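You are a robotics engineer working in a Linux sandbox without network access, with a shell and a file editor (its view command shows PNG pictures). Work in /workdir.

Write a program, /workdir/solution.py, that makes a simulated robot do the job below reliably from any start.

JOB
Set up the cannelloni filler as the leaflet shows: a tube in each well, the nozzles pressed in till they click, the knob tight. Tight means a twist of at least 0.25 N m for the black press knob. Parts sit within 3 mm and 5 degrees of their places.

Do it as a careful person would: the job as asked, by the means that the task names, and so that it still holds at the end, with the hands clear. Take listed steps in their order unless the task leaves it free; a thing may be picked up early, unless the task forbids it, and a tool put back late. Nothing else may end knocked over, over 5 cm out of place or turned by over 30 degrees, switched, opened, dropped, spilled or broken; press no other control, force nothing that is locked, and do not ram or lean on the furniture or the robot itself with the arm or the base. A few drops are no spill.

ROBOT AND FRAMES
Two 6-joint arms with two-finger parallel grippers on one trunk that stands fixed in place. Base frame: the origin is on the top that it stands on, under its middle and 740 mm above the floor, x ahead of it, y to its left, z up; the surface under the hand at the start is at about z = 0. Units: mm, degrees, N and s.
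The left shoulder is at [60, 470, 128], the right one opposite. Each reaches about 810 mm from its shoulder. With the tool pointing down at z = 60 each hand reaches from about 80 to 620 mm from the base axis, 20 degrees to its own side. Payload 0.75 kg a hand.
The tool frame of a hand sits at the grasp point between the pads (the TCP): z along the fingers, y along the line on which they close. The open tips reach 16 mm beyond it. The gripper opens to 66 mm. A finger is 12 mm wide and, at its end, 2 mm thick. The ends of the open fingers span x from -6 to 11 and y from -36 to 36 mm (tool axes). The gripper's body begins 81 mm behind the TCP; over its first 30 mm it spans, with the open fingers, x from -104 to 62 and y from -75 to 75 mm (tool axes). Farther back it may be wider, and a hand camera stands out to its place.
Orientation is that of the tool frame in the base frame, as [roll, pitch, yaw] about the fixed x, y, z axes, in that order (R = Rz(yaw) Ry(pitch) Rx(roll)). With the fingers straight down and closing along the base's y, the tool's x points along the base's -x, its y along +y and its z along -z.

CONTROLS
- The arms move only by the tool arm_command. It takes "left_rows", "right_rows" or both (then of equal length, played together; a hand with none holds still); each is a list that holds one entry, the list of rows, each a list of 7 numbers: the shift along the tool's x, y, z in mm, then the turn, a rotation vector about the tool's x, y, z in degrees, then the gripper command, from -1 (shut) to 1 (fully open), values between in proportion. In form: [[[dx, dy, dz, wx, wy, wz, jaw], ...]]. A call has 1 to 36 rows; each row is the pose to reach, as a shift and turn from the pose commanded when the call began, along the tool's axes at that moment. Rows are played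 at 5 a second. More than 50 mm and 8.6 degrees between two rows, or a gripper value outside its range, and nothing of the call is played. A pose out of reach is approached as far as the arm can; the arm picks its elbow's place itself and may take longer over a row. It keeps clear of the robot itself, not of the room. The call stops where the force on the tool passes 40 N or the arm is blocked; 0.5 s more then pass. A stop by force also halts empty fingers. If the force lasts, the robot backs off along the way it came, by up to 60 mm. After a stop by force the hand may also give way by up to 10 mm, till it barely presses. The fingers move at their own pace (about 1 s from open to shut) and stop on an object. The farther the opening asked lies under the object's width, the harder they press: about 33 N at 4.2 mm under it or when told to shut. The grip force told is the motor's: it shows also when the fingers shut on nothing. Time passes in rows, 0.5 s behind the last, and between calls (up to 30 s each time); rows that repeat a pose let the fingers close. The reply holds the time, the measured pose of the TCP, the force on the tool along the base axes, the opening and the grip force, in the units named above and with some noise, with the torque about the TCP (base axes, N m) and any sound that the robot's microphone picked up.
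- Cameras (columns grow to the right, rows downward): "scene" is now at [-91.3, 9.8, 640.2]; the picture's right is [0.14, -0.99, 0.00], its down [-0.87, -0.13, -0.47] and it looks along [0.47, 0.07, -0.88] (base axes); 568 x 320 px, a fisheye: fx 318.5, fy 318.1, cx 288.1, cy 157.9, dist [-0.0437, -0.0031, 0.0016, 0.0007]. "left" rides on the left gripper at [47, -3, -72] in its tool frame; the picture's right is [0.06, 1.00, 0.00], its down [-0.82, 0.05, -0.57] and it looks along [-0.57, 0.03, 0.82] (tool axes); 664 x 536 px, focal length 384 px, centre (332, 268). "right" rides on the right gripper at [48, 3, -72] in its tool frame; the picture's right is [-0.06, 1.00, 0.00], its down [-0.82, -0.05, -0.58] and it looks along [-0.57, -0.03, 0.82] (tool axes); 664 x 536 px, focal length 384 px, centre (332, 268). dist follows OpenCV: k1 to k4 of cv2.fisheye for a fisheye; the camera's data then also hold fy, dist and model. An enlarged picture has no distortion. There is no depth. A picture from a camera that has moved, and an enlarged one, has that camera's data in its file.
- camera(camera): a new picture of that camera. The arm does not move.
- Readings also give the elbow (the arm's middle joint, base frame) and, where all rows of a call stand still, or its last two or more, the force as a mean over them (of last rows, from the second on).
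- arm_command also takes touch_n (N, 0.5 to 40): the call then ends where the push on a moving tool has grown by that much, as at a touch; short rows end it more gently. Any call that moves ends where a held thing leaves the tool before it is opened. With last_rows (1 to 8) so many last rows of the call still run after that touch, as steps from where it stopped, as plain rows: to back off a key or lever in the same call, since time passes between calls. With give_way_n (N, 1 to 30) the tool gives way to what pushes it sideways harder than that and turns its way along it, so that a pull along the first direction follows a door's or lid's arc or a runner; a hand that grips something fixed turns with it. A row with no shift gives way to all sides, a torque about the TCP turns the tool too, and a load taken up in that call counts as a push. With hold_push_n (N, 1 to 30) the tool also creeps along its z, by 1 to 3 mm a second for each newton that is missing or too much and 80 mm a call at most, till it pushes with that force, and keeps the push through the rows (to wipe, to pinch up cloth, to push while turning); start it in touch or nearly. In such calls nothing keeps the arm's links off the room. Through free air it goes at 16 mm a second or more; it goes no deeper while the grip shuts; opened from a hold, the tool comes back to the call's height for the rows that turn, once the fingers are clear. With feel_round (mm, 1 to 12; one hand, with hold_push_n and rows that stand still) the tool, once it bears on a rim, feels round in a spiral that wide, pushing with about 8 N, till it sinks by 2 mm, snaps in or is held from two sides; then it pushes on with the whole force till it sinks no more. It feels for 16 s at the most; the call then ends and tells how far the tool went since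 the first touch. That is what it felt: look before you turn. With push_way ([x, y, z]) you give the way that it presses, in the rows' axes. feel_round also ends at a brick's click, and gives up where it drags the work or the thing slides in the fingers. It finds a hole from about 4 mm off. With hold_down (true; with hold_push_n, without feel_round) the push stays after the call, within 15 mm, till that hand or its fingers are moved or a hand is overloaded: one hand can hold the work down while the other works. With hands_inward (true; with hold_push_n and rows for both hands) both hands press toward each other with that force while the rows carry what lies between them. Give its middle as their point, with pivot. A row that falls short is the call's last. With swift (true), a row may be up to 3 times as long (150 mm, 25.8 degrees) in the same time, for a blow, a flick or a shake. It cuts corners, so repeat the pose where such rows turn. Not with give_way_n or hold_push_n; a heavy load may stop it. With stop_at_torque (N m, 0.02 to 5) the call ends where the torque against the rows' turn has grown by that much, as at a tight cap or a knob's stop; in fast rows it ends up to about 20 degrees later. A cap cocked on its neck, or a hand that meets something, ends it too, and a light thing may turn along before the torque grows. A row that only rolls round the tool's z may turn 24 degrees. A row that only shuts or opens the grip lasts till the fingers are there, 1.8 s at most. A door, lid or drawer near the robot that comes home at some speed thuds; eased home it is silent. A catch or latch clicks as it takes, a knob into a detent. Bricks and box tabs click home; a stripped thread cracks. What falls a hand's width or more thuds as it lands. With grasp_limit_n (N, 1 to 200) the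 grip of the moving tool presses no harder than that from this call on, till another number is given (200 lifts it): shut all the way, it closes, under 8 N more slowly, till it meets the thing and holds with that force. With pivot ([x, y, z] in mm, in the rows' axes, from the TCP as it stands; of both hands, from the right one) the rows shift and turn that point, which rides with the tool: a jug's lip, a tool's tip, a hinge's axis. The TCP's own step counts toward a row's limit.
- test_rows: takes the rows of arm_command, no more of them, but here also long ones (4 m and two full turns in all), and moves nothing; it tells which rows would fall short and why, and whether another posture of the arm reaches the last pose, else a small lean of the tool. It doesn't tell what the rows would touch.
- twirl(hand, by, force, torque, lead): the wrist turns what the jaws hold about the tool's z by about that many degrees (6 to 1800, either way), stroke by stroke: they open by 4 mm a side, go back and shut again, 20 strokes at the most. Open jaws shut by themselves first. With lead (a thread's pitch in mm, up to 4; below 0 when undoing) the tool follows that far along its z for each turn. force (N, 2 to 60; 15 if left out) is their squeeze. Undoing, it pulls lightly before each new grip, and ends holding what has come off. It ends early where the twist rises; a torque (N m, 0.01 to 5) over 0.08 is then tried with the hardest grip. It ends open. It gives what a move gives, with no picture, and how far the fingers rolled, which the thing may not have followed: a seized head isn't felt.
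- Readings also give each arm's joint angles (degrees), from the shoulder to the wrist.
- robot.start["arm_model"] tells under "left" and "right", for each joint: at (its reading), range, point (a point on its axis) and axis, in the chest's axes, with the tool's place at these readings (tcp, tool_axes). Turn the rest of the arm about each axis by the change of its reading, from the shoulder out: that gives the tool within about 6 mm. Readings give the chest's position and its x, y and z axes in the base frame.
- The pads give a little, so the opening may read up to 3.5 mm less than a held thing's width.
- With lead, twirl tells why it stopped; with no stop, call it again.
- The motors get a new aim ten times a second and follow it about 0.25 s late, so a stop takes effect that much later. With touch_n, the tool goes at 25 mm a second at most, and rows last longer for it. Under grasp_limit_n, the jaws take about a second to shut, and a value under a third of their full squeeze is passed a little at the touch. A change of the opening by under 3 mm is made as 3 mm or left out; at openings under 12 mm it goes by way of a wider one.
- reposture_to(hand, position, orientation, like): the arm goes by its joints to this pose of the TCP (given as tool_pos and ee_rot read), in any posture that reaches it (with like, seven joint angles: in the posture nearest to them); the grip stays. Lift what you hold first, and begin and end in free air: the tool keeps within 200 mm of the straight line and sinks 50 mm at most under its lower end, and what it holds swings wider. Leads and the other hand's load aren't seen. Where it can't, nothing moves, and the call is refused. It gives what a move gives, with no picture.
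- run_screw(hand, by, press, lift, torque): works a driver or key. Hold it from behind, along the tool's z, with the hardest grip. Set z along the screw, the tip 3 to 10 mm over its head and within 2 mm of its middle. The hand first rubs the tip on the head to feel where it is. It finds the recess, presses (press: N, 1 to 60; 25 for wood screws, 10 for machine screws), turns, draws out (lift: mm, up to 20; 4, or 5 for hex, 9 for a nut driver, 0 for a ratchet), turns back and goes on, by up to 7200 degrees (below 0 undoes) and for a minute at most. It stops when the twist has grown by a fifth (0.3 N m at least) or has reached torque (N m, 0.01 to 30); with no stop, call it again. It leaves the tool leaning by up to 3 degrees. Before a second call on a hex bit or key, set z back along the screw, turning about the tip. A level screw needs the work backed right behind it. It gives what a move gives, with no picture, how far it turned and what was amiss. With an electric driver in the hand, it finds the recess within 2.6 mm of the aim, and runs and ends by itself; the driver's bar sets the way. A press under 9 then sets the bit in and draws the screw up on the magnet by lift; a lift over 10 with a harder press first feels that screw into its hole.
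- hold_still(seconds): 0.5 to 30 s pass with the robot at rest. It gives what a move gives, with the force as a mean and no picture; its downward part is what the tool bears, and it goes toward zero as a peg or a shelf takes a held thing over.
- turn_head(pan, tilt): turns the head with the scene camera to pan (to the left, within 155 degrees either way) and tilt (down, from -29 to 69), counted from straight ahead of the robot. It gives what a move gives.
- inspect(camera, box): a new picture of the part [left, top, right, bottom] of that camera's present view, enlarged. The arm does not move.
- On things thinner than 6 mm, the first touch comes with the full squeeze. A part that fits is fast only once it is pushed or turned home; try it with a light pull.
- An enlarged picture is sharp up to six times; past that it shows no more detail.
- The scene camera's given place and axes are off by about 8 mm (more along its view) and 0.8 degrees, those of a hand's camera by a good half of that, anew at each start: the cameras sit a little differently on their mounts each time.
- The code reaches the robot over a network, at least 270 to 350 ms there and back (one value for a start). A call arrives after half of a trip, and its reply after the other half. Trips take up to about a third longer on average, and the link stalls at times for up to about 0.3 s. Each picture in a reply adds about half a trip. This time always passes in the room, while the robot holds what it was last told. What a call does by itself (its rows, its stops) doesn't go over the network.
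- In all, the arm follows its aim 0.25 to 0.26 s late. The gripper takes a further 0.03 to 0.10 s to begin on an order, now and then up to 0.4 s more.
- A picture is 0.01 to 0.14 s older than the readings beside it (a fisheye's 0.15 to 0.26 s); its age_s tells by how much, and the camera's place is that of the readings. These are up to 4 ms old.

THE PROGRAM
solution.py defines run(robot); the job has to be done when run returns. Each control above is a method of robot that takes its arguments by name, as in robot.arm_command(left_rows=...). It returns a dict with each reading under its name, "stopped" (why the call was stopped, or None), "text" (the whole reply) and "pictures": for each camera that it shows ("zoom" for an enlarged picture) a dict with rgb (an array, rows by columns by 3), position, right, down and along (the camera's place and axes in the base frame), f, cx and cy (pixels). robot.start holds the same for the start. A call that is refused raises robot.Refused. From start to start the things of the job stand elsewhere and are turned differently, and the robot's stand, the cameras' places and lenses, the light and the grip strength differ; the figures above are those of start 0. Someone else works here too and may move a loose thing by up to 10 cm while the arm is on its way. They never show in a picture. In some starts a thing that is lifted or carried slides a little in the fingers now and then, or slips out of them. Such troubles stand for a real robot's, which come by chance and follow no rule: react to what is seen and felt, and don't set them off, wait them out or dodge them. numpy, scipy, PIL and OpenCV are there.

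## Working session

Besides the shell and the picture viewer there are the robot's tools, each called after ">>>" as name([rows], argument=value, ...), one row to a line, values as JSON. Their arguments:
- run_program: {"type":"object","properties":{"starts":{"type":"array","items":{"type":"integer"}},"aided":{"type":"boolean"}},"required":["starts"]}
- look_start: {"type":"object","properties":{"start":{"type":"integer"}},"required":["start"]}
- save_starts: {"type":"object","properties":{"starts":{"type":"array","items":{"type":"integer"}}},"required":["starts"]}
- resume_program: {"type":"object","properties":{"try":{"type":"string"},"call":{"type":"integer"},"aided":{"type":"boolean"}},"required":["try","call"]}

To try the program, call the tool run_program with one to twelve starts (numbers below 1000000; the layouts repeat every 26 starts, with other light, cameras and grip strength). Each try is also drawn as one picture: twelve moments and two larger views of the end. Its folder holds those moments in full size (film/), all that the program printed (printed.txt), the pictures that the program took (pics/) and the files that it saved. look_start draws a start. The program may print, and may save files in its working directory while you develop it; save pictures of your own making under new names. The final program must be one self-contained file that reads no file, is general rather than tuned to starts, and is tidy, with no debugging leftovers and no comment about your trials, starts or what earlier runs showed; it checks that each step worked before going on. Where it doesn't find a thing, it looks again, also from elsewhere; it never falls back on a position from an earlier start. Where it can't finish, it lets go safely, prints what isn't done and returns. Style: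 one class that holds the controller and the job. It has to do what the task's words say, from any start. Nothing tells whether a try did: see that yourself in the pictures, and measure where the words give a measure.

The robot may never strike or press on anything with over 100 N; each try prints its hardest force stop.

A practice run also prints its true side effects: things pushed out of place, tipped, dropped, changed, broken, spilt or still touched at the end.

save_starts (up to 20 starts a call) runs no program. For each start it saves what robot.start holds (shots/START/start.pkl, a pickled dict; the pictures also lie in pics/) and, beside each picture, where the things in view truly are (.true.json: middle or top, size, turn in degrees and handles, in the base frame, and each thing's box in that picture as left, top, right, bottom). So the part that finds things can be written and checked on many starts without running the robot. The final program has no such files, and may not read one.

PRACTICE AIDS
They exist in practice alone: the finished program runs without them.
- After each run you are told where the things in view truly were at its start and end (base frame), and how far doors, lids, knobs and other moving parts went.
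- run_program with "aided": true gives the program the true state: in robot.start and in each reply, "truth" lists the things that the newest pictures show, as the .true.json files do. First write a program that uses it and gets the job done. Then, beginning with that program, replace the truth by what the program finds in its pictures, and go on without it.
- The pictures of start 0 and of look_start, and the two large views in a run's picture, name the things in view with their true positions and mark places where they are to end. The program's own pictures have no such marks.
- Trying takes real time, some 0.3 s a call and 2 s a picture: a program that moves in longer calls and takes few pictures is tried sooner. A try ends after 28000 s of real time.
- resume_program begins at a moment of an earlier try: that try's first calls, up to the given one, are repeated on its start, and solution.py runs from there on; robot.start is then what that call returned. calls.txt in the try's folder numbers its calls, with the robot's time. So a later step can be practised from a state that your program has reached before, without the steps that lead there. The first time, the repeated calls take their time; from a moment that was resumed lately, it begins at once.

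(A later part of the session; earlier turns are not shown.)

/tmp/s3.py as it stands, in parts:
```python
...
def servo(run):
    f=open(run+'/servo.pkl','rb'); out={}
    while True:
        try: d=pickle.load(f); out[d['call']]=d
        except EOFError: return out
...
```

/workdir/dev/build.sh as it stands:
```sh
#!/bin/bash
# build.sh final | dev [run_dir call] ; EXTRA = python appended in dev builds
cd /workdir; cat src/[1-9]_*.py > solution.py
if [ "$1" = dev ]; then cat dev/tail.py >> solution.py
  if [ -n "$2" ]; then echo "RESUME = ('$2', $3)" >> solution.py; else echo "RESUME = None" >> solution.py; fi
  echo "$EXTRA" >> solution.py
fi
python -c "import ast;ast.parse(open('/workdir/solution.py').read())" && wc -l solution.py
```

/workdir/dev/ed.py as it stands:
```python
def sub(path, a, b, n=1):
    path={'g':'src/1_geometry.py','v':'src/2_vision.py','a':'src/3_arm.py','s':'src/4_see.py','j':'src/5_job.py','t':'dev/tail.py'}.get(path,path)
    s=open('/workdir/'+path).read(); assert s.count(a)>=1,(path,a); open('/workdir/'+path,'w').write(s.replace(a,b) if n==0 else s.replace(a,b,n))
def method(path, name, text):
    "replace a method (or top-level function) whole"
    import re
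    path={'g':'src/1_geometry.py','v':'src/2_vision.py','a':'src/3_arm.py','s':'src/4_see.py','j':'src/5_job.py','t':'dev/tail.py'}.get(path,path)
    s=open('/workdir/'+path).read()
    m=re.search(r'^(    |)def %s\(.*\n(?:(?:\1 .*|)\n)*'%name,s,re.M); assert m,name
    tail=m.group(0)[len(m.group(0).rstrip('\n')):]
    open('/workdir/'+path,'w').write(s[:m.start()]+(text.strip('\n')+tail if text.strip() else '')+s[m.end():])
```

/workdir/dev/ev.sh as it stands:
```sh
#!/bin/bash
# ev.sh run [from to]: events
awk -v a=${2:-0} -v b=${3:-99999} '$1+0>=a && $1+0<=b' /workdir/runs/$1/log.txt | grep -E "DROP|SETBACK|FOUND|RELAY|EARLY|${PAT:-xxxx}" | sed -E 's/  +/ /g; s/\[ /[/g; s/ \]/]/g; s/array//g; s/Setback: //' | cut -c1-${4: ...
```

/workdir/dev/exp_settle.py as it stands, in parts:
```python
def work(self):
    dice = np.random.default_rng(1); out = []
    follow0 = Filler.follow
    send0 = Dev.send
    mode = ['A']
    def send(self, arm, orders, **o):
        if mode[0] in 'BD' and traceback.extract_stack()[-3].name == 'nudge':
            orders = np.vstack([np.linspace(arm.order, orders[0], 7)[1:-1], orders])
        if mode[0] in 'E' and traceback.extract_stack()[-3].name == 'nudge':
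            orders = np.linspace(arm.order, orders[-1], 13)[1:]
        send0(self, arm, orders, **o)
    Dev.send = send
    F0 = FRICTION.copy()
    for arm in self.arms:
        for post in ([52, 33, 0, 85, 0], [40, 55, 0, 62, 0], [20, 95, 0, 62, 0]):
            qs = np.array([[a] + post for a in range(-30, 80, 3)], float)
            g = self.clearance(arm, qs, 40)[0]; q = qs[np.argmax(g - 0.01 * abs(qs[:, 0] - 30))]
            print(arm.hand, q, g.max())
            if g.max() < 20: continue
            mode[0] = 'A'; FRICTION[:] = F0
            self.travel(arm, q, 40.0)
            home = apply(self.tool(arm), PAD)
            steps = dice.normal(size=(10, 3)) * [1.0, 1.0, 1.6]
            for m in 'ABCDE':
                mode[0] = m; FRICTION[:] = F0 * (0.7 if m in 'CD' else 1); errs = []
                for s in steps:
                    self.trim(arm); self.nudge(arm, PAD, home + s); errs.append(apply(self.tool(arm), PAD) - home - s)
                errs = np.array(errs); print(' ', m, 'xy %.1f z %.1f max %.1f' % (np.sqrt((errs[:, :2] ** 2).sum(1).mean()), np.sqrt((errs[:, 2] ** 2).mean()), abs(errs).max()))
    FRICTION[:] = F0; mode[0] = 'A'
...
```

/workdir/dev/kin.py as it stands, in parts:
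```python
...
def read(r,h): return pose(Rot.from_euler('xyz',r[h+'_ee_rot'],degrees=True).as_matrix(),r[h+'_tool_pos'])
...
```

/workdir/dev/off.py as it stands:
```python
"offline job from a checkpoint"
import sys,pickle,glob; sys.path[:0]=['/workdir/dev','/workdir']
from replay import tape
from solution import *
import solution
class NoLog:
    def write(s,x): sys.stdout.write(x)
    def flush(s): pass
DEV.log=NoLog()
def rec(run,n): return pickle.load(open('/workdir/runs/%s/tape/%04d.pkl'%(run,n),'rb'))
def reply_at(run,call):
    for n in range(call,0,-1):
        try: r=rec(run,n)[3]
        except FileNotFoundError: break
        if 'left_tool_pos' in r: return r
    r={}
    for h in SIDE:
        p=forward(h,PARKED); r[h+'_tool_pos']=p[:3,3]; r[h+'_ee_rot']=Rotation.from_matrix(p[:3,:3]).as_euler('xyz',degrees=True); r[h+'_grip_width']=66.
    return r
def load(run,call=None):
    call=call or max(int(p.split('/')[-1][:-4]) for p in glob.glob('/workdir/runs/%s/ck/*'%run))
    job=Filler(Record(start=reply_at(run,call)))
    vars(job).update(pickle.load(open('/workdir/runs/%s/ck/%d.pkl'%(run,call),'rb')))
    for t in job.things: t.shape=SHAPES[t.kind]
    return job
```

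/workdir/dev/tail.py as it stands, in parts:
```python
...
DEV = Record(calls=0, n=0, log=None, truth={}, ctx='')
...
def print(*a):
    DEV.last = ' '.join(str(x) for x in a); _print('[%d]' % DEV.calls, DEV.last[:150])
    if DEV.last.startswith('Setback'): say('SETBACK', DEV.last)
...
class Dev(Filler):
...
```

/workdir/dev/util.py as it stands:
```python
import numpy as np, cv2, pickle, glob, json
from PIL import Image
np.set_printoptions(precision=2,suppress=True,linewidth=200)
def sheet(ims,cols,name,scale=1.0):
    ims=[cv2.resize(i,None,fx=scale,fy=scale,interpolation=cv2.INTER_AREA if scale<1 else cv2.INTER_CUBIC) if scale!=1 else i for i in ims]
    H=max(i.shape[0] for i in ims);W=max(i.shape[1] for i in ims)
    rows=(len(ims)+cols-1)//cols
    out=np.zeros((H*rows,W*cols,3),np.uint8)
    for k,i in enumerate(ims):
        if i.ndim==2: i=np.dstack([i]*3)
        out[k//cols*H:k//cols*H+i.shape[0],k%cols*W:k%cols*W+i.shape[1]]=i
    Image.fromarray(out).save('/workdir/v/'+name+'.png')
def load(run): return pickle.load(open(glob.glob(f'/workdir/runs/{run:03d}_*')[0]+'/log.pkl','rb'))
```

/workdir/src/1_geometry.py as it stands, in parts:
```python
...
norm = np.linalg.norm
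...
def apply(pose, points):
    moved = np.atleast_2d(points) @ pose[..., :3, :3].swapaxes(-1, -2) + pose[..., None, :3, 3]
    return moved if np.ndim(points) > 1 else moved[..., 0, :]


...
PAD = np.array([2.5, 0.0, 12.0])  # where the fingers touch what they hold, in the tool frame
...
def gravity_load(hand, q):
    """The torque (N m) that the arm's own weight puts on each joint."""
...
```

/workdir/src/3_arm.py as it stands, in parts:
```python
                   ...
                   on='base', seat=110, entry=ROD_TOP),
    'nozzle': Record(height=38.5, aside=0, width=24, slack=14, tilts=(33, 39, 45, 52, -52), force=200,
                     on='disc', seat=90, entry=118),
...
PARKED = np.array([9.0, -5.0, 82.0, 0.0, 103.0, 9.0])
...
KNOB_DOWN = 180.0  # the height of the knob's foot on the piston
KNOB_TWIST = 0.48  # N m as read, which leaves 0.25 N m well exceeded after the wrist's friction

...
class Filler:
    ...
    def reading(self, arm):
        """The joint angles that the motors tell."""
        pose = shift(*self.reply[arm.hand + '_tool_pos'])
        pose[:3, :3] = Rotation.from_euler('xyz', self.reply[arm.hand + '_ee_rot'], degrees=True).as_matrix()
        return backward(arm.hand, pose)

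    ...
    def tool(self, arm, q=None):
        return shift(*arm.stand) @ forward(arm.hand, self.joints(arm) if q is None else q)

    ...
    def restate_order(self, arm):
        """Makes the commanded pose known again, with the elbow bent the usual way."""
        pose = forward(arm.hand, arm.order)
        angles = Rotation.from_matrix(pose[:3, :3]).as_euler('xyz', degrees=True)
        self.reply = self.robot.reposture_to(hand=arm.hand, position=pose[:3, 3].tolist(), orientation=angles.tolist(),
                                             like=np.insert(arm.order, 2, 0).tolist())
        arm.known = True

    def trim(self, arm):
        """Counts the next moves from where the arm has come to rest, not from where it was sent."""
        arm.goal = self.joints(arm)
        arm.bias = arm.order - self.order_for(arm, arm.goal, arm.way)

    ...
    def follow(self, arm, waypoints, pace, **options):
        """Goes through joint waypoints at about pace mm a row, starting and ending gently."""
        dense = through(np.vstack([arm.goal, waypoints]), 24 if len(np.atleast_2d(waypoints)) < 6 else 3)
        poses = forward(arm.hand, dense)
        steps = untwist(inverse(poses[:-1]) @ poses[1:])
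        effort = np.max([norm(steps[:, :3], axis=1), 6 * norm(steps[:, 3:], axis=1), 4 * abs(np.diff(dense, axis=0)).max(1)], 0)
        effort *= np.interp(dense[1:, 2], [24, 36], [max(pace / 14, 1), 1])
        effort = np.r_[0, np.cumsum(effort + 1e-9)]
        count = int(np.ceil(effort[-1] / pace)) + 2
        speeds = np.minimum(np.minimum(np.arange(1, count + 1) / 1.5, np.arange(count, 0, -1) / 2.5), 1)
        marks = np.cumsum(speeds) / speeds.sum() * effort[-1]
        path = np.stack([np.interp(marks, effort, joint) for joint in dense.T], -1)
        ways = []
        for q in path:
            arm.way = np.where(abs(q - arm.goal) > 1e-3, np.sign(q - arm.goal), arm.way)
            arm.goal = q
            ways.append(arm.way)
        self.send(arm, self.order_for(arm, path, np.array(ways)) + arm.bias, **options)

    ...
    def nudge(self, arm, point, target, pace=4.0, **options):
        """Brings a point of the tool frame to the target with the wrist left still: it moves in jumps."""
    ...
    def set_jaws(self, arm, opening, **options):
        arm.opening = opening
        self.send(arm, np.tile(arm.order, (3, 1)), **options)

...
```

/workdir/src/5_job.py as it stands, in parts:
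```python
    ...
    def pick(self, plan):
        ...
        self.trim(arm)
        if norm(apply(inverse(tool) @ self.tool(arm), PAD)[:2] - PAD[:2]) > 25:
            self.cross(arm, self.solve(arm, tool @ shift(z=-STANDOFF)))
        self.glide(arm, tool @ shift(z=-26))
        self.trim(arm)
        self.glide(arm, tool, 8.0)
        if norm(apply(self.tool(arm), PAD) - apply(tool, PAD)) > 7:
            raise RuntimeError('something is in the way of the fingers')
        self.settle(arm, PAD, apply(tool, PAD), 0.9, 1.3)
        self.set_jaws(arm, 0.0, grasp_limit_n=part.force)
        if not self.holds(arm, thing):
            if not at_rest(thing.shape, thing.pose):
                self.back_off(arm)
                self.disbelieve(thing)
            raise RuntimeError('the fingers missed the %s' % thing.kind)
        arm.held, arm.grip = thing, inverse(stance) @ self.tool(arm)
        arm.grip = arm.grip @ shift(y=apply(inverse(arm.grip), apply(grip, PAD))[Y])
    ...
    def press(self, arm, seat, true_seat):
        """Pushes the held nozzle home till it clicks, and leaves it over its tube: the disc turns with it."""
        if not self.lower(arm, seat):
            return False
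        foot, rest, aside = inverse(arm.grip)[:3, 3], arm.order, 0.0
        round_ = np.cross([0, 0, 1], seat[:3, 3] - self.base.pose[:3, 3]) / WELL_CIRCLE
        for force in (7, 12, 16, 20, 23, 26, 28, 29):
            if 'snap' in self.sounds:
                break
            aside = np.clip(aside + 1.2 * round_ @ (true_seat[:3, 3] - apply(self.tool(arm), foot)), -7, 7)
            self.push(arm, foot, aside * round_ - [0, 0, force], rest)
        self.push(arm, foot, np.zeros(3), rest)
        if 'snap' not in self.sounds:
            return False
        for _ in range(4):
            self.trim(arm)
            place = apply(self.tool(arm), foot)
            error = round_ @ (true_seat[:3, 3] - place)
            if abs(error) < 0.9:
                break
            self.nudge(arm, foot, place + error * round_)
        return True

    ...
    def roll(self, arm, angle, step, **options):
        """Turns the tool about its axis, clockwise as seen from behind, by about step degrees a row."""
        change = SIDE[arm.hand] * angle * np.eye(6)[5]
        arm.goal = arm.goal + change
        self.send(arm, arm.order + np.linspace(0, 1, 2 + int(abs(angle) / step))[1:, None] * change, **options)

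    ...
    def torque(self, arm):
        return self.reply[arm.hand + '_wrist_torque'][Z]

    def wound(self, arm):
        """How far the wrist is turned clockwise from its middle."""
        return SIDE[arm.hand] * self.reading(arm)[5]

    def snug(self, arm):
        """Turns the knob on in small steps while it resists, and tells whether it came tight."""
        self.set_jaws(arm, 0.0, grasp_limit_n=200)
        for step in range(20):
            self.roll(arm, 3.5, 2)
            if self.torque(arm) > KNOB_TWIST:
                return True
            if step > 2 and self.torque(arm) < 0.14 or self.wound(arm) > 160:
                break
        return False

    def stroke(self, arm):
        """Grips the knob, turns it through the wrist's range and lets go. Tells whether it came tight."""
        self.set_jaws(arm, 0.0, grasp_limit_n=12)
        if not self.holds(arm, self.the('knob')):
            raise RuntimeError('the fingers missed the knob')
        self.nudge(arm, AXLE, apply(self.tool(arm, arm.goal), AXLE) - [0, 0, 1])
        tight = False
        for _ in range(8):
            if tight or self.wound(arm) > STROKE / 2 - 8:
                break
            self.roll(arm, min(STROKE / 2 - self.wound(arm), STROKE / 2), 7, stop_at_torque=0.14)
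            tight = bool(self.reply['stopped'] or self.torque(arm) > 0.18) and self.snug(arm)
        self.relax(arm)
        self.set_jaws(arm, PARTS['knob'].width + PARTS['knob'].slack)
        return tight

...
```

```bash
cd /workdir && EXTRA="$(cat dev/exp_settle.py)" bash dev/build.sh dev 026_start56 37
```

```text
1983 solution.py
```

>>> resume_program(try="026_start56", call=37, aided=true)

```text
start 56: the program crashed; ended at 110 s after 0 calls; force stops 0; side effects: none; picture: runs/027_start56/film.png
truly, at the start (base frame, mm): cannelloni tube middle [128.0, 173.0, 45.0], turned -30.0 degrees; cannelloni tube middle [397.0, 416.0, 45.0], turned 9.0 degrees; cannelloni tube middle [191.0, 478.0, 45.0], turned 31.0 degrees; cannelloni tube middle [215.0, 388.0, 45.0], turned 91.0 degrees; cannelloni tube middle [447.0, 135.0, 45.0], turned 174.0 degrees; cannelloni tube middle [194.0, 229.0, 45.0], turned -132.0 degrees; black spacer sleeve middle [265.0, 400.0, 48.0], turned -96.0 degrees; white nozzle disc middle [445.0, 245.0, 15.0], turned -90.0 degrees; clear barrel middle [295.0, -464.0, 28.0], turned -41.0 degrees; blue piston middle [431.0, -262.0, 20.0], turned -74.0 degrees; red nozzle middle [177.0, 130.0, 10.0], turned -107.0 degrees; red nozzle middle [135.0, -184.0, 10.0], turned -95.0 degrees; red nozzle middle [386.0, -126.0, 10.0], turned -98.0 degrees; red nozzle middle [157.0, -107.0, 10.0], turned -55.0 degrees; red nozzle middle [459.0, 51.0, 10.0], turned 149.0 degrees; red nozzle middle [500.0, -57.0, 10.0], turned 98.0 degrees
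truly, at the end (base frame, mm): cannelloni tube middle [128.0, 173.0, 45.0], turned -30.0 degrees; cannelloni tube middle [397.0, 416.0, 45.0], turned 9.0 degrees; cannelloni tube middle [191.0, 478.0, 45.0], turned 31.0 degrees; cannelloni tube middle [215.0, 388.0, 45.0], turned 91.0 degrees; cannelloni tube middle [447.0, 135.0, 45.0], turned 174.0 degrees; cannelloni tube middle [194.0, 229.0, 45.0], turned -132.0 degrees; black spacer sleeve middle [265.0, 400.0, 48.0], turned -96.0 degrees; white nozzle disc middle [445.0, 245.0, 15.0], turned -90.0 degrees; clear barrel middle [295.0, -464.0, 28.0], turned -41.0 degrees; blue piston middle [431.0, -262.0, 20.0], turned -74.0 degrees; red nozzle middle [177.0, 130.0, 10.0], turned -107.0 degrees; red nozzle middle [135.0, -184.0, 10.0], turned -95.0 degrees; red nozzle middle [386.0, -126.0, 10.0], turned -98.0 degrees; red nozzle middle [157.0, -107.0, 10.0], turned -55.0 degrees; red nozzle middle [459.0, 51.0, 10.0], turned 149.0 degrees; red nozzle middle [500.0, -57.0, 10.0], turned 98.0 degrees
Traceback (most recent call last):
  File "solution.py", line 1932, in run
    job = Dev(Proxy(robot)); DEV.dice = np.random.default_rng(SEED + int(robot.start['pictures']['scene']['rgb'].sum()) if robot.start.get('pictures') else SEED)
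                                                                         ~~~~~~~~~~~~~~~~~~~~~~~^^^^^^^^^
KeyError: 'scene'
```

```bash
cd /workdir && sed -i "s/if robot.start.get('pictures') else SEED/if 'scene' in (robot.start.get('pictures') or {}) else SEED/" dev/tail.py && python - <<'E'
import pickle
for n in (36,37): r=pickle.load(open('/workdir/runs/026_start56/tape/%04d.pkl'%n,'rb')); print(r[1],list(r[3])[:8])
E
EXTRA="$(cat dev/exp_settle.py)" bash dev/build.sh dev 026_start56 37
```

```text
arm_command ['stopped', 'text', 'time', 'left_tool_pos', 'left_ee_rot', 'left_ft_force', 'left_wrist_torque', 'left_grip_width']
camera ['stopped', 'text', 'taken', 'truth', 'pictures']
1983 solution.py
```

>>> resume_program(try="026_start56", call=36, aided=true)

```text
start 56: the program ran to its end; ended at 822 s after 308 calls; force stops 0; side effects: none; picture: runs/028_start56/film.png
truly, at the start (base frame, mm): cannelloni tube middle [128.0, 173.0, 45.0], turned -30.0 degrees; cannelloni tube middle [397.0, 416.0, 45.0], turned 9.0 degrees; cannelloni tube middle [191.0, 478.0, 45.0], turned 31.0 degrees; cannelloni tube middle [215.0, 388.0, 45.0], turned 91.0 degrees; cannelloni tube middle [447.0, 135.0, 45.0], turned 174.0 degrees; cannelloni tube middle [194.0, 229.0, 45.0], turned -132.0 degrees; black spacer sleeve middle [265.0, 400.0, 48.0], turned -96.0 degrees; white nozzle disc middle [445.0, 245.0, 15.0], turned -90.0 degrees; clear barrel middle [295.0, -464.0, 28.0], turned -41.0 degrees; blue piston middle [431.0, -262.0, 20.0], turned -74.0 degrees; red nozzle middle [177.0, 130.0, 10.0], turned -107.0 degrees; red nozzle middle [135.0, -184.0, 10.0], turned -95.0 degrees; red nozzle middle [386.0, -126.0, 10.0], turned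 -98.0 degrees; red nozzle middle [157.0, -107.0, 10.0], turned -55.0 degrees; red nozzle middle [459.0, 51.0, 10.0], turned 149.0 degrees; red nozzle middle [500.0, -57.0, 10.0], turned 98.0 degrees
truly, at the end (base frame, mm): cannelloni tube middle [128.0, 173.0, 45.0], turned -30.0 degrees; cannelloni tube middle [397.0, 416.0, 45.0], turned 9.0 degrees; cannelloni tube middle [191.0, 478.0, 45.0], turned 31.0 degrees; cannelloni tube middle [215.0, 388.0, 45.0], turned 91.0 degrees; cannelloni tube middle [447.0, 135.0, 45.0], turned 174.0 degrees; cannelloni tube middle [194.0, 229.0, 45.0], turned -132.0 degrees; black spacer sleeve middle [265.0, 400.0, 48.0], turned -96.0 degrees; white nozzle disc middle [445.0, 245.0, 15.0], turned -90.0 degrees; clear barrel middle [295.0, -464.0, 28.0], turned -41.0 degrees; blue piston middle [431.0, -262.0, 20.0], turned -74.0 degrees; red nozzle middle [177.0, 130.0, 10.0], turned -107.0 degrees; red nozzle middle [135.0, -184.0, 10.0], turned -95.0 degrees; red nozzle middle [386.0, -126.0, 10.0], turned -98.0 degrees; red nozzle middle [157.0, -107.0, 10.0], turned -55.0 degrees; red nozzle middle [459.0, 51.0, 10.0], turned 149.0 degrees; red nozzle middle [500.0, -57.0, 10.0], turned 98.0 degrees
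[37] left [42. 52. 33.  0. 85.  0.] 30.0
[49]   A xy 1.7 z 4.2 max 8.6
[59]   B xy 1.3 z 3.1 max 7.3
[69]   C xy 1.6 z 3.5 max 7.2
[79]   D xy 1.7 z 3.7 max 8.2
[89]   E xy 1.6 z 3.4 max 7.8
[89] left [42. 40. 55.  0. 62.  0.] 30.0
[100]   A xy 1.6 z 2.6 max 5.2
[110]   B xy 1.2 z 1.6 max 3.2
[120]   C xy 1.4 z 1.3 max 2.4
[130]   D xy 1.4 z 3.5 max 7.2
[140]   E xy 1.2 z 1.8 max 5.0
[140] left [21. 20. 95.  0. 62.  0.] 30.0
[151]   A xy 1.3 z 1.1 max 2.5
[161]   B xy 0.9 z 1.0 max 2.0
[171]   C xy 1.0 z 1.6 max 2.8
[181]   D xy 1.2 z 2.0 max 3.4
[191]   E xy 1.2 z 1.2 max 2.3
[191] right [42. 52. 33.  0. 85.  0.] 30.0
[203]   A xy 2.2 z 7.8 max 12.9
[213]   B xy 2.2 z 5.8 max 11.2
[223]   C xy 1.6 z 3.8 max 7.3
[233]   D xy 1.8 z 6.5 max 12.5
[243]   E xy 1.9 z 4.1 max 6.0
[243] right [42. 40. 55.  0. 62.  0.] 30.0
[254]   A xy 1.3 z 1.8 max 3.1
[264]   B xy 1.3 z 2.2 max 3.5
[274]   C xy 1.4 z 2.2 max 4.3
[284]   D xy 1.5 z 3.8 max 6.6
[294]   E xy 2.2 z 4.4 max 7.4
[294] right [39. 20. 95.  0. 62.  0.] 30.0
[305]   A xy 1.1 z 0.8 max 1.5
[315]   B xy 1.6 z 1.5 max 2.8
[325]   C xy 1.6 z 2.4 max 4.2
[335]   D xy 1.2 z 1.4 max 2.6
[345]   E xy 1.6 z 2.1 max 3.5
[345] placed 0 cpu 2 wall 319
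```

```bash
cd /tmp && cat > s4.py <<'E'
import sys,re; sys.path.insert(0,'/workdir/dev')
from stray import *
f=open('/workdir/runs/028_start56/servo.pkl','rb'); S={}
while True:
    try: d=pickle.load(f); S[d['call']]=d
    except EOFError: break
np.set_printoptions(precision=2,sign=' ',floatmode='fixed')
for n in list(range(194,214))+list(range(234,244)):
    d,p=S[n],S[n-1]; i=[0,1,2,4]
    print(n,'dord',(d['order']-p['order'])[:3],'dread',(d['read']-p['read'])[i],'r-o',(d['read']-d['order'])[i])
print(gravity_load('right',d['read']))
E
python s4.py
```

```text
194 dord [-0.28  0.18 -0.30] dread [-0.01  1.12 -2.17  0.75] r-o [ 0.02  0.84  0.15  0.31]
195 dord [ 0.34 -1.85  1.58] dread [ 0.13 -0.80  2.41 -0.71] r-o [-0.19  1.89  0.98 -0.40]
196 dord [-0.33 -0.06 -0.99] dread [-0.02 -0.02 -1.34  0.36] r-o [ 0.12  1.93  0.63 -0.03]
197 dord [-0.18 -0.22  1.34] dread [-0.13 -0.34  2.04 -0.60] r-o [ 0.17  1.82  1.32 -0.63]
198 dord [ 0.34 -0.23 -1.43] dread [-0.01 -0.17 -2.76  1.03] r-o [-0.19  1.88 -0.01  0.40]
199 dord [-0.28  2.66  1.45] dread [-0.01  1.49  2.11 -0.70] r-o [ 0.08  0.70  0.65 -0.30]
200 dord [-0.06 -2.54 -1.59] dread [-0.14 -1.22 -2.33  0.96] r-o [-0.00  2.02 -0.09  0.66]
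201 dord [ 0.40  2.21  1.33] dread [ 0.08  0.77  1.97 -0.64] r-o [-0.32  0.57  0.55  0.02]
202 dord [ 0.09 -2.11 -1.21] dread [ 0.21 -0.21 -1.57  0.29] r-o [-0.20  2.47  0.19  0.31]
203 dord [-0.41 -0.31  1.50] dread [-0.14 -0.85  2.44 -0.58] r-o [ 0.07  1.92  1.13 -0.28]
204 dord [ 0.26  2.23 -1.95] dread [ 0.02  0.97 -2.66  0.59] r-o [-0.17  0.66  0.42  0.32]
205 dord [ 0.15  0.26  1.27] dread [ 0.09  0.35  2.28 -0.93] r-o [-0.22  0.75  1.42 -0.61]
206 dord [-0.29 -2.66 -0.87] dread [-0.05 -0.85 -2.42  0.98] r-o [ 0.01  2.56 -0.13  0.37]
207 dord [-0.09  1.82  1.75] dread [ 0.02 -0.11  2.38 -0.37] r-o [ 0.13  0.62  0.50  0.00]
208 dord [ 0.27 -0.00 -1.66] dread [-0.00  0.05 -0.43 -0.42] r-o [-0.14  0.67  1.73 -0.41]
209 dord [-0.34  0.06  0.75] dread [-0.02  0.10  0.07  0.13] r-o [ 0.18  0.72  1.05 -0.29]
210 dord [-0.12  0.19 -1.32] dread [-0.09  0.15 -1.93  0.37] r-o [ 0.21  0.67  0.44  0.08]
211 dord [ 0.33 -1.94  1.97] dread [-0.02 -0.97  2.84 -0.58] r-o [-0.13  1.64  1.32 -0.50]
212 dord [ 0.11  2.35 -1.54] dread [ 0.02  0.81 -1.42  0.12] r-o [-0.22  0.11  1.44 -0.38]
213 dord [ 0.00 -2.11  1.24] dread [ 0.13 -0.27  0.88 -0.02] r-o [-0.10  1.95  1.08 -0.40]
234 dord [ 0.26 -1.90 -1.65] dread [ 0.04 -0.09 -1.96  0.25] r-o [-0.14  2.20  0.61 -0.06]
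235 dord [ 0.17  2.09  1.32] dread [ 0.11 -0.21  2.71 -1.00] r-o [-0.20 -0.10  2.00 -1.06]
236 dord [-0.31 -2.02 -1.18] dread [-0.01  0.23 -2.53  1.00] r-o [ 0.10  2.15  0.65 -0.06]
237 dord [-0.16 -0.32  1.53] dread [-0.09 -0.65  2.17 -0.51] r-o [ 0.16  1.81  1.29 -0.57]
238 dord [ 0.32 -0.00 -1.49] dread [-0.03 -0.52 -0.31 -0.58] r-o [-0.18  1.30  2.46 -1.14]
239 dord [ 0.00  2.24  0.99] dread [ 0.05  0.74  0.21  0.35] r-o [-0.13 -0.21  1.68 -0.80]
240 dord [-0.39  0.18 -1.49] dread [-0.02  1.34 -1.93  0.29] r-o [ 0.23  0.95  1.23 -0.51]
241 dord [ 0.00 -3.19  1.91] dread [-0.17 -1.49  0.22  1.17] r-o [ 0.07  2.64 -0.45  0.67]
242 dord [ 0.41  2.76 -1.24] dread [ 0.11 -0.01  1.48 -1.77] r-o [-0.23 -0.13  2.26 -1.10]
243 dord [ 0.00 -2.10  1.07] dread [ 0.08  0.04 -0.72  1.18] r-o [-0.16  2.01  0.47  0.08]
[ 0.00  8.76  3.51 -0.03  0.14  0.00]
```

```bash
cd /workdir && python - <<'E'
s=open('dev/exp_settle.py').read()
s=s.replace("""        send0(self, arm, orders, **o)
""","""        nudging = traceback.extract_stack()[-3].name == 'nudge'
        if mode[0] == 'F' and nudging: orders = np.vstack([orders] + [orders[-1]] * 8)
        if mode[0] == 'G' and nudging:
            arm.order = orders[-1]; self.restate_order(arm)
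            pickle.dump(dict(call=DEV.calls, order=arm.order, read=self.reading(arm)), DEV.servo); return
        if mode[0] == 'H' and nudging: orders = orders[-1:]
        send0(self, arm, orders, **o)
""").replace("'ABCDE'","'AFGH'").replace(", [20, 95, 0, 62, 0]","")
open('dev/exp_settle.py','w').write(s)
E
EXTRA="$(cat dev/exp_settle.py)" bash dev/build.sh dev 026_start56 37
```

```text
1989 solution.py
```

>>> resume_program(try="026_start56", call=36, aided=true)

```text
start 56: the program ran to its end; ended at 407 s after 166 calls; force stops 0; side effects: none; picture: runs/029_start56/film.png
truly, at the start (base frame, mm): cannelloni tube middle [128.0, 173.0, 45.0], turned -30.0 degrees; cannelloni tube middle [397.0, 416.0, 45.0], turned 9.0 degrees; cannelloni tube middle [191.0, 478.0, 45.0], turned 31.0 degrees; cannelloni tube middle [215.0, 388.0, 45.0], turned 91.0 degrees; cannelloni tube middle [447.0, 135.0, 45.0], turned 174.0 degrees; cannelloni tube middle [194.0, 229.0, 45.0], turned -132.0 degrees; black spacer sleeve middle [265.0, 400.0, 48.0], turned -96.0 degrees; white nozzle disc middle [445.0, 245.0, 15.0], turned -90.0 degrees; clear barrel middle [295.0, -464.0, 28.0], turned -41.0 degrees; blue piston middle [431.0, -262.0, 20.0], turned -74.0 degrees; red nozzle middle [177.0, 130.0, 10.0], turned -107.0 degrees; red nozzle middle [135.0, -184.0, 10.0], turned -95.0 degrees; red nozzle middle [386.0, -126.0, 10.0], turned -98.0 degrees; red nozzle middle [157.0, -107.0, 10.0], turned -55.0 degrees; red nozzle middle [459.0, 51.0, 10.0], turned 149.0 degrees; red nozzle middle [500.0, -57.0, 10.0], turned 98.0 degrees
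truly, at the end (base frame, mm): cannelloni tube middle [128.0, 173.0, 45.0], turned -30.0 degrees; cannelloni tube middle [397.0, 416.0, 45.0], turned 9.0 degrees; cannelloni tube middle [191.0, 478.0, 45.0], turned 31.0 degrees; cannelloni tube middle [215.0, 388.0, 45.0], turned 91.0 degrees; cannelloni tube middle [447.0, 135.0, 45.0], turned 174.0 degrees; cannelloni tube middle [194.0, 229.0, 45.0], turned -132.0 degrees; black spacer sleeve middle [265.0, 400.0, 48.0], turned -96.0 degrees; white nozzle disc middle [445.0, 245.0, 15.0], turned -90.0 degrees; clear barrel middle [295.0, -464.0, 28.0], turned -41.0 degrees; blue piston middle [431.0, -262.0, 20.0], turned -74.0 degrees; red nozzle middle [177.0, 130.0, 10.0], turned -107.0 degrees; red nozzle middle [135.0, -184.0, 10.0], turned -95.0 degrees; red nozzle middle [386.0, -126.0, 10.0], turned -98.0 degrees; red nozzle middle [157.0, -107.0, 10.0], turned -55.0 degrees; red nozzle middle [459.0, 51.0, 10.0], turned 149.0 degrees; red nozzle middle [500.0, -57.0, 10.0], turned 98.0 degrees
[37] left [42. 52. 33.  0. 85.  0.] 30.0
[49]   A xy 2.2 z 5.0 max 10.7
[59]   F xy 1.5 z 3.5 max 10.0
[69]   G xy 1.3 z 3.4 max 8.0
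[79]   H xy 1.7 z 5.7 max 11.1
[79] left [42. 40. 55.  0. 62.  0.] 30.0
[90]   A xy 1.2 z 1.5 max 2.9
[100]   F xy 1.5 z 1.4 max 3.3
[110]   G xy 1.5 z 2.3 max 5.0
[120]   H xy 1.1 z 0.9 max 1.6
[120] right [42. 52. 33.  0. 85.  0.] 30.0
[132]   A xy 2.0 z 5.6 max 12.2
[142]   F xy 2.0 z 3.5 max 6.1
[152]   G xy 1.3 z 3.0 max 5.7
[162]   H xy 1.6 z 7.1 max 15.7
[162] right [42. 40. 55.  0. 62.  0.] 30.0
[173]   A xy 1.3 z 1.9 max 3.2
[183]   F xy 1.2 z 2.5 max 3.7
[193]   G xy 1.0 z 2.4 max 4.6
[203]   H xy 1.3 z 2.5 max 4.4
[203] placed 0 cpu 2 wall 139
```

```bash
cd /workdir && python - <<'E'
import sys; sys.path.insert(0,'dev')
from ed import *
sub('a','''        ways = []
        for q in path:''','''        path = np.vstack([path] + [path[-1]] * (5 if path[-1, 2] < 45 else 0))  # nearly stretched, the arm settles slowly
        ways = []
        for q in path:''')
method('a','settle','''
    def settle(self, arm, point, target, across, along):
        """Nudges a point of the tool frame until it is within about so many mm of the target, sideways and in height."""
        for step in range(12):
            self.trim(arm)
            error = target - apply(self.tool(arm), point)
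            if norm(error[:2]) < across * 1.1 ** step and abs(error[Z]) < along + 0.15 * step:
                break
            self.nudge(arm, point, target - [0, 0, error[Z] * (abs(error[Z]) < along / 2)])
''')
sub('j',"self.settle(arm, PAD, apply(tool, PAD), 0.9, 1.3)","self.settle(arm, PAD, apply(tool, PAD), *((0.9, 1.3) if arm.goal[2] > 56 else (1.4, 1.7)))")
sub('j','''(7, 12, 16, 20, 23, 26, 28, 29):
            if 'snap' in self.sounds:''','''(7, 12, 16, 20, 23, 26, 29, 31, 33, 35):
            if 'snap' in self.sounds or norm(self.reply[arm.hand + '_ft_force']) > 32:''')
sub('a','height=38.5','height=39')
E
bash dev/ev.sh 026_start59; bash dev/ev.sh 026_start62; bash dev/ev.sh 026_start52; bash dev/ev.sh 026_start58; for r in runs/026*; do echo -n "$r "; grep ">> roll" $r/log.txt | tail -4 | awk '{printf "%s ", $NF}'; grep -c "stroke/nudge" $r/log.txt; done
```

```text
 36 EARLY nozzle 1.3s left [244. 55.6 5.5] tilt 77 cost 12.7 [154.8 -15.2 5.5]
 52 EARLY nozzle 1.1s left [483.8 -54.8 5.4] tilt 62 cost 12.1 [95.2 75.2 5.5]
190 SETBACK the right arm was stopped: stopped in row 6 (right hand): the held thing left the tool; the commanded pose is now the measured one.
195 FOUND sleeve [439.4 112.7 47.9] tilt 0 survey 2s
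351 PLAN nozzle 0.4s ('right', ([89.4, -309.8, 5.5]), 'tilt 110', 'cost 11.8', 'RELAY', ([185.2, 15.2, 5.5]))
178 SETBACK the left arm was stopped: stopped in row 4 (left hand): the held thing left the tool; the commanded pose is now the measured one.
183 FOUND disc [418.8 208.5 15.3] tilt 0 survey 2s
310 PLAN nozzle 0.3s ('right', ([471.7, -99.5, 5.5]), 'tilt 90', 'cost 10.9', 'RELAY', ([125.2, 45.2, 5.5]))
392 SETBACK the knob is not where it was.
396 FOUND knob [433.5 -424.5 9.5] tilt 0 survey 2s
 35 EARLY nozzle 1.1s right [168.3 -119.3 5.4] tilt 77 cost 10.6 [125.2 -14.8 5.5]
383 SETBACK the piston is not where it was.
387 FOUND piston [411.7 -372. 20.2] tilt 0 survey 1s
runs/026_start52 0.27 0.34 0.38 0.54 8
runs/026_start53 0.32 0.34 0.42 0.5 8
runs/026_start54 0.34 0.45 0.47 0.57 8
runs/026_start55 0.35 0.41 0.48 0.55 8
runs/026_start56 0.31 0.3 0.38 0.51 8
runs/026_start57 0.28 0.36 0.43 0.49 8
runs/026_start58 0.37 0.4 0.47 0.54 8
runs/026_start59 0.3 0.37 0.43 0.5 8
runs/026_start60 0.12 -0.48 0.16 0.6 8
runs/026_start62 0.35 0.39 0.46 0.56 8
runs/026_start63 0.37 0.38 0.48 0.55 8
runs/026_start64 0.12 -0.42 0.12 0.54 8
```

```bash
cd /workdir && for r in 60 64; do tail -42 runs/026_start$r/log.txt | grep -E ">>|TEXT|fit|jaws" | sed -E 's/ +/ /g; s/dq \[[^]]*\]//' | cut -c1-170; echo; done; tail -44 runs/026_start57/log.txt | grep -E ">>|TEXT|fit|jaws" | sed -E 's/ +/ /g; s/dq \[[^]]*\]//' | cut -c1-170
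```

```text
645 fit measure_knob knob share 0.86 n 95 [-0.1 0.1 -0.7 -0.1 -0.2 -6.4]
645 fit measure_knob knob share 0.86 n 95 [ -0.1 0.1 -0.7 -0.1 -0.2 -21.3]
648 stroke/set_jaws l 3 pad [319.6 9.6 189.4] err [ 0.8 0.6 -4.2]  F [-2.9 6.6 -8.4] w 41.2 9.6
650 TEXT arm_command stopped in row 14 (left hand): the torque grew by the amount asked; the commanded pose is now the measured one stopped in row 14 (left hand): the tor
650 >> roll 150 q3 32.2 q6 59.5 tilt 0.3 T -0.17
651 snug/set_jaws l 3 pad [319.2 10.4 189.2] err [ 0. -0.1 -0. ]  F [-5.5 11.6 -2.5] w 40.8 31.4
652 >> roll 4 q3 32.0 q6 59.1 tilt 0.4 T 0.23
653 >> roll 4 q3 31.8 q6 56.2 tilt 0.4 T 0.24
654 >> roll 4 q3 32.5 q6 52.9 tilt 0.4 T 0.34
655 >> roll 4 q3 32.4 q6 49.7 tilt 0.3 T 0.38
656 >> roll 4 q3 32.6 q6 46.7 tilt 0.4 T 0.48
657 >> roll 4 q3 32.6 q6 43.2 tilt 0.2 T 0.44
658 >> roll 4 q3 33.0 q6 38.9 tilt 0.2 T 0.36
659 >> roll 4 q3 32.0 q6 33.7 tilt 0.5 T 0.12
660 TEXT arm_command stopped in row 3 (left hand): the torque grew by the amount asked; the commanded pose is now the measured one stopped in row 3 (left hand): the torqu
660 >> roll 150 q3 31.5 q6 24.2 tilt 0.4 T -0.48
661 snug/set_jaws l 3 pad [319. 10.9 188.7] err [-0. -0. 0.]  F [-5.2 10.8 -2. ] w 37.6 28.0
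662 >> roll 4 q3 31.1 q6 24.7 tilt 0.5 T 0.16
663 >> roll 4 q3 32.2 q6 23.7 tilt 0.3 T 0.6
665 stroke/set_jaws l 3 pad [319. 10.3 188.3] err [-0.1 -0.6 -0.5]  F [ 3.6 -7.6 3.3] w 55.6 0.0
666 fit measure_knob knob share 0.93 n 101 [ -1.5 -0.1 -1. -0. 0.1 -16.8]
666 fit measure_knob knob share 0.93 n 101 [-1.5 -0.1 -1. -0. 0.1 13.1]
666 fit measure_knob knob share 0.93 n 101 [-1.5 -0.1 -1. -0. 0.1 -1.9]

554 fit measure_knob knob share 0.94 n 103 [ 0.1 0. -1.2 0.9 0. -0.1]
554 fit measure_knob knob share 0.93 n 102 [ 0.1 0. -1.2 0.9 0.1 -15. ]
557 stroke/set_jaws r 3 pad [278.1 -89.1 190.7] err [-0.7 -0.1 0.3]  F [-0.1 2. 1.3] w 41.4 10.7
559 TEXT arm_command stopped in row 11 (right hand): the torque grew by the amount asked; the commanded pose is now the measured one stopped in row 11 (right hand): the t
559 >> roll 150 q3 75.1 q6 -80.9 tilt 0.1 T -0.19
560 snug/set_jaws r 3 pad [278.1 -91.4 190.4] err [ 0. 0. -0.]  F [-0.9 -0.6 0.3] w 40.9 22.4
561 >> roll 4 q3 75.1 q6 -80.0 tilt 0.1 T 0.25
562 >> roll 4 q3 75.1 q6 -76.9 tilt 0.1 T 0.27
563 >> roll 4 q3 75.0 q6 -73.8 tilt 0.1 T 0.32
564 >> roll 4 q3 75.1 q6 -70.6 tilt 0.1 T 0.39
565 >> roll 4 q3 75.1 q6 -67.1 tilt 0.0 T 0.38
566 >> roll 4 q3 75.0 q6 -63.7 tilt 0.1 T 0.39
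567 >> roll 4 q3 75.1 q6 -59.5 tilt 0.2 T 0.29
568 >> roll 4 q3 75.1 q6 -55.1 tilt 0.1 T 0.12
569 TEXT arm_command stopped in row 3 (right hand): the torque grew by the amount asked; the commanded pose is now the measured one stopped in row 3 (right hand): the tor
569 >> roll 150 q3 75.0 q6 -44.5 tilt 0.0 T -0.42
570 snug/set_jaws r 3 pad [277.4 -92.1 190.4] err [ 0. 0. -0.]  F [-1.3 -1.1 -0.2] w 38.1 20.2
571 >> roll 4 q3 75.0 q6 -45.1 tilt 0.2 T 0.12
572 >> roll 4 q3 75.0 q6 -44.2 tilt 0.2 T 0.54
574 stroke/set_jaws r 3 pad [277.5 -92.1 190.4] err [0.1 0. 0. ]  F [1.3 1.7 0.7] w 56.1 0.0
575 fit measure_knob knob share 0.90 n 98 [-0.4 1.3 -0.3 0.3 0.1 4.7]
575 fit measure_knob knob share 0.90 n 98 [ -0.4 1.2 -0.3 0.2 0.1 -10.3]
575 fit measure_knob knob share 0.91 n 99 [-0.4 1.3 -0.3 0.3 0. 19.7]

530 fit measure_knob knob share 0.90 n 98 [ -0.3 -0.1 -0.9 -1.5 -0.1 -16.6]
532 stroke/set_jaws r 3 pad [326.7 -88.9 192.6] err [-0.3 0.4 -0.1]  F [-0.4 -0.8 -0.2] w 41.1 11.0
534 >> roll 150 q3 65.1 q6 0.1 tilt 0.2 T 0.06
535 >> roll 150 q3 65.1 q6 150.1 tilt 0.3 T 0.07
537 stroke/set_jaws r 3 pad [325.4 -87. 191.5] err [0.3 0.5 0. ]  F [1. 1.4 0.5] w 56.2 0.1
538 >> roll -150 q3 65.3 q6 0.5 tilt 0.0 T 0.0
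539 >> roll -150 q3 65.1 q6 -149.6 tilt 0.3 T 0.0
540 fit measure_knob knob share 0.92 n 100 [ 0.6 -0.1 -1.2 -1.4 0.1 15.4]
540 fit measure_knob knob share 0.91 n 99 [ 0.6 -0.1 -1.2 -1.4 0. 0.5]
540 fit measure_knob knob share 0.90 n 98 [ 0.6 -0.1 -1.2 -1.4 -0. -14.4]
542 stroke/set_jaws r 3 pad [326.8 -89. 191.8] err [-0.6 0.5 0.1]  F [1.8 3.5 4.1] w 40.3 10.0
544 TEXT arm_command stopped in row 17 (right hand): the torque grew by the amount asked; the commanded pose is now the measured one stopped in row 17 (right hand): the t
544 >> roll 150 q3 65.3 q6 -40.7 tilt 0.5 T -0.18
545 snug/set_jaws r 3 pad [325. -93.7 190.9] err [ 0. 0. -0.]  F [0.5 1.2 0. ] w 38.0 29.5
546 >> roll 4 q3 65.3 q6 -39.7 tilt 0.5 T 0.21
547 >> roll 4 q3 65.3 q6 -36.6 tilt 0.6 T 0.27
548 >> roll 4 q3 65.3 q6 -33.4 tilt 0.6 T 0.28
549 >> roll 4 q3 65.2 q6 -30.2 tilt 0.6 T 0.36
550 >> roll 4 q3 65.3 q6 -27.0 tilt 0.6 T 0.43
551 >> roll 4 q3 65.1 q6 -24.1 tilt 0.8 T 0.49
553 stroke/set_jaws r 3 pad [323.9 -93.6 190.9] err [ 0.1 -0. -0. ]  F [-1.8 -3.5 -1.2] w 55.9 0.1
554 fit measure_knob knob share 0.95 n 104 [-0.2 -1.5 -0.5 -0.4 0. 21.2]
554 fit measure_knob knob share 0.95 n 104 [-0.2 -1.5 -0.5 -0.4 -0. 6.2]
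554 fit measure_knob knob share 0.95 n 105 [-0.2 -1.5 -0.5 -0.4 -0.1 -8.7]
```

```bash
cd /workdir && python - <<'E'
import sys; sys.path.insert(0,'dev')
from ed import *
method('j','snug','''
    def snug(self, arm):
        """Turns the knob on in small steps while it resists, and tells whether it came tight."""
        self.set_jaws(arm, 0.0, grasp_limit_n=200)
        easy = 0
        while easy < 4 and self.wound(arm) < 160:
            self.roll(arm, 3.5, 2)
            if self.torque(arm) > KNOB_TWIST:
                return True
            easy = easy + 1 if self.torque(arm) < 0.14 else 0
        self.set_jaws(arm, 0.0, grasp_limit_n=KNOB_SQUEEZE)
        return False
''')
sub('j','grasp_limit_n=12)','grasp_limit_n=KNOB_SQUEEZE)')
sub('a','''KNOB_TWIST =''','''KNOB_SQUEEZE = 12  # N while the knob runs freely, so that the fingers slip where it stops
KNOB_TWIST =''')
E
ls v | head -80; ls runs/026_start57/ runs/026_start57/film | head -40
```

```text
a.png
b.png
c.png
ov.png
s0.png
scenes.png
runs/026_start57/:
calls.txt
ck
film
film.png
log.txt
ov
pics
printed.txt
servo.pkl
solution.py
tape

runs/026_start57/film:
00_0s.png
01_56s.png
02_97s.png
03_145s.png
04_211s.png
05_294s.png
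06_407s.png
07_565s.png
08_784s.png
09_927s.png
10_1086s.png
11_1230s.png
```

```bash
cd /tmp && cat > l1.py <<'E'
import sys; sys.path.insert(0,'/workdir/dev')
from stray import *
from PIL import Image
import os
print(sorted(os.listdir('/workdir/runs'))[:12], os.listdir('/workdir/pics')[:20])
ims=[rec('026_start64',n)[3]['pictures']['zoom']['rgb'] for n in (7,)]
sheet(ims,1,'ov',1.6)
E
python l1.py
```

```text
['002_start1', '003_start0', '004_start0', '005_start0', '006_start0', '007_start0', '008_start0', '009_start0', '009_start1', '009_start10', '009_start11', '009_start2'] []
```

View /workdir/runs/026_start64/film.png

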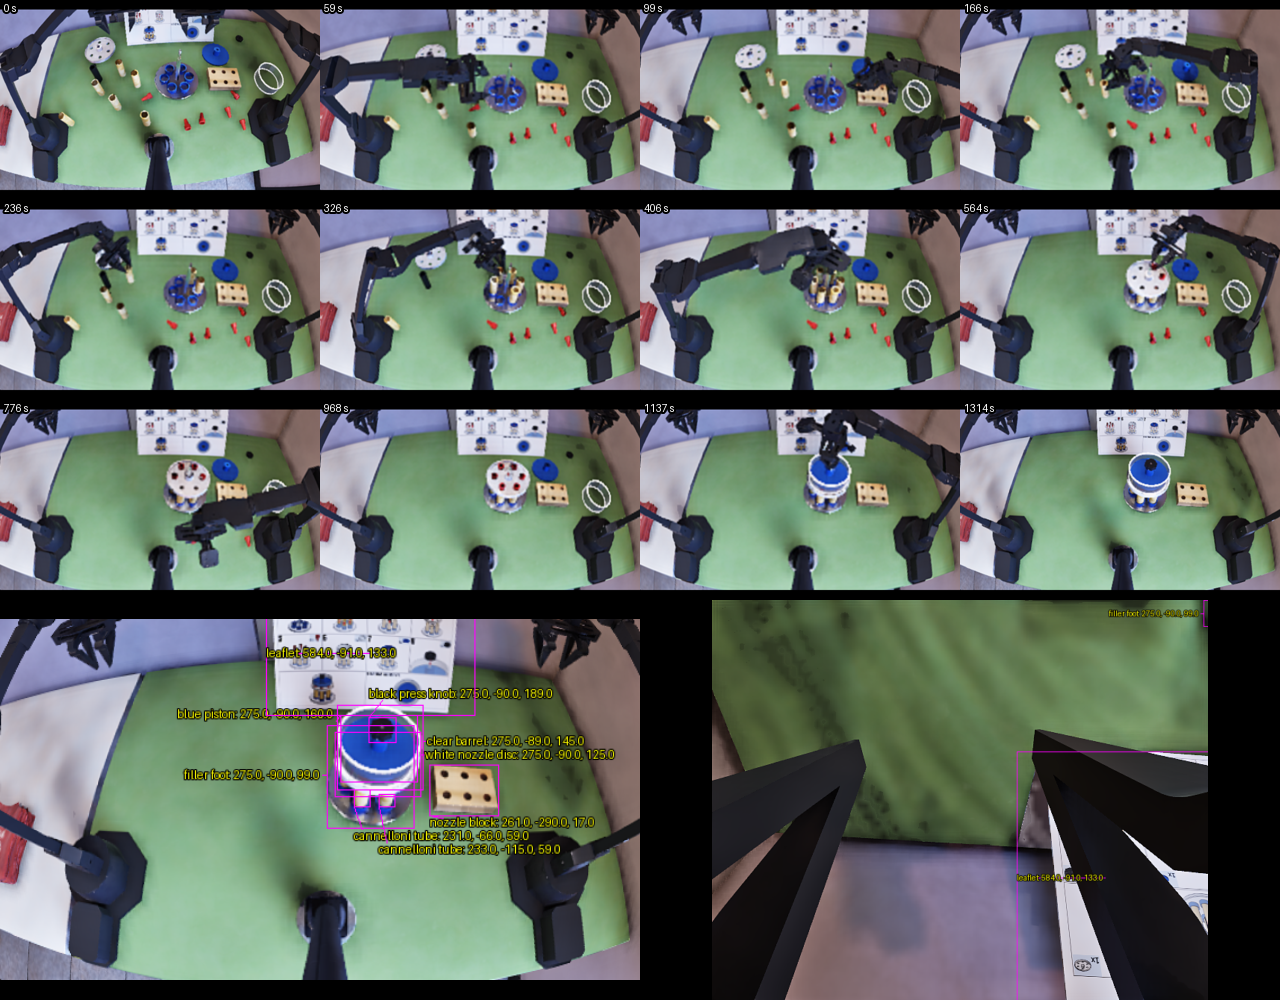

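```bash
cd /workdir && ls runs/00[1-3]*/pics 2>/dev/null | head -30; ls runs | head -3
```

```text
000_scene.png
002_start1
003_start0
004_start0
```

```bash
cd /workdir && cat > dev/exp_leaf.py <<'E'
def work(self):
    for arm in self.arms:
        self.follow(arm, [arm.goal - [0, 18, 0, 0, 0, 0], PARKED], 42.0)
    self.robot.turn_head(pan=-4, tilt=35)
    p = self.robot.inspect(camera='scene', box=[178, 90, 398, 230])['pictures']['zoom']
    cv2.imwrite('leaf.png', p['rgb'][..., ::-1])
    for i, (x, y) in enumerate([(188, 98), (283, 98), (188, 155), (283, 155)]):
        cv2.imwrite('leaf%d.png' % i, self.robot.inspect(camera='scene', box=[x, y, x + 110, y + 72])['pictures']['zoom']['rgb'][..., ::-1])
    raise SystemError
Dev.work = work
E
EXTRA="$(cat dev/exp_leaf.py)" bash dev/build.sh dev
```

```text
1965 solution.py
```

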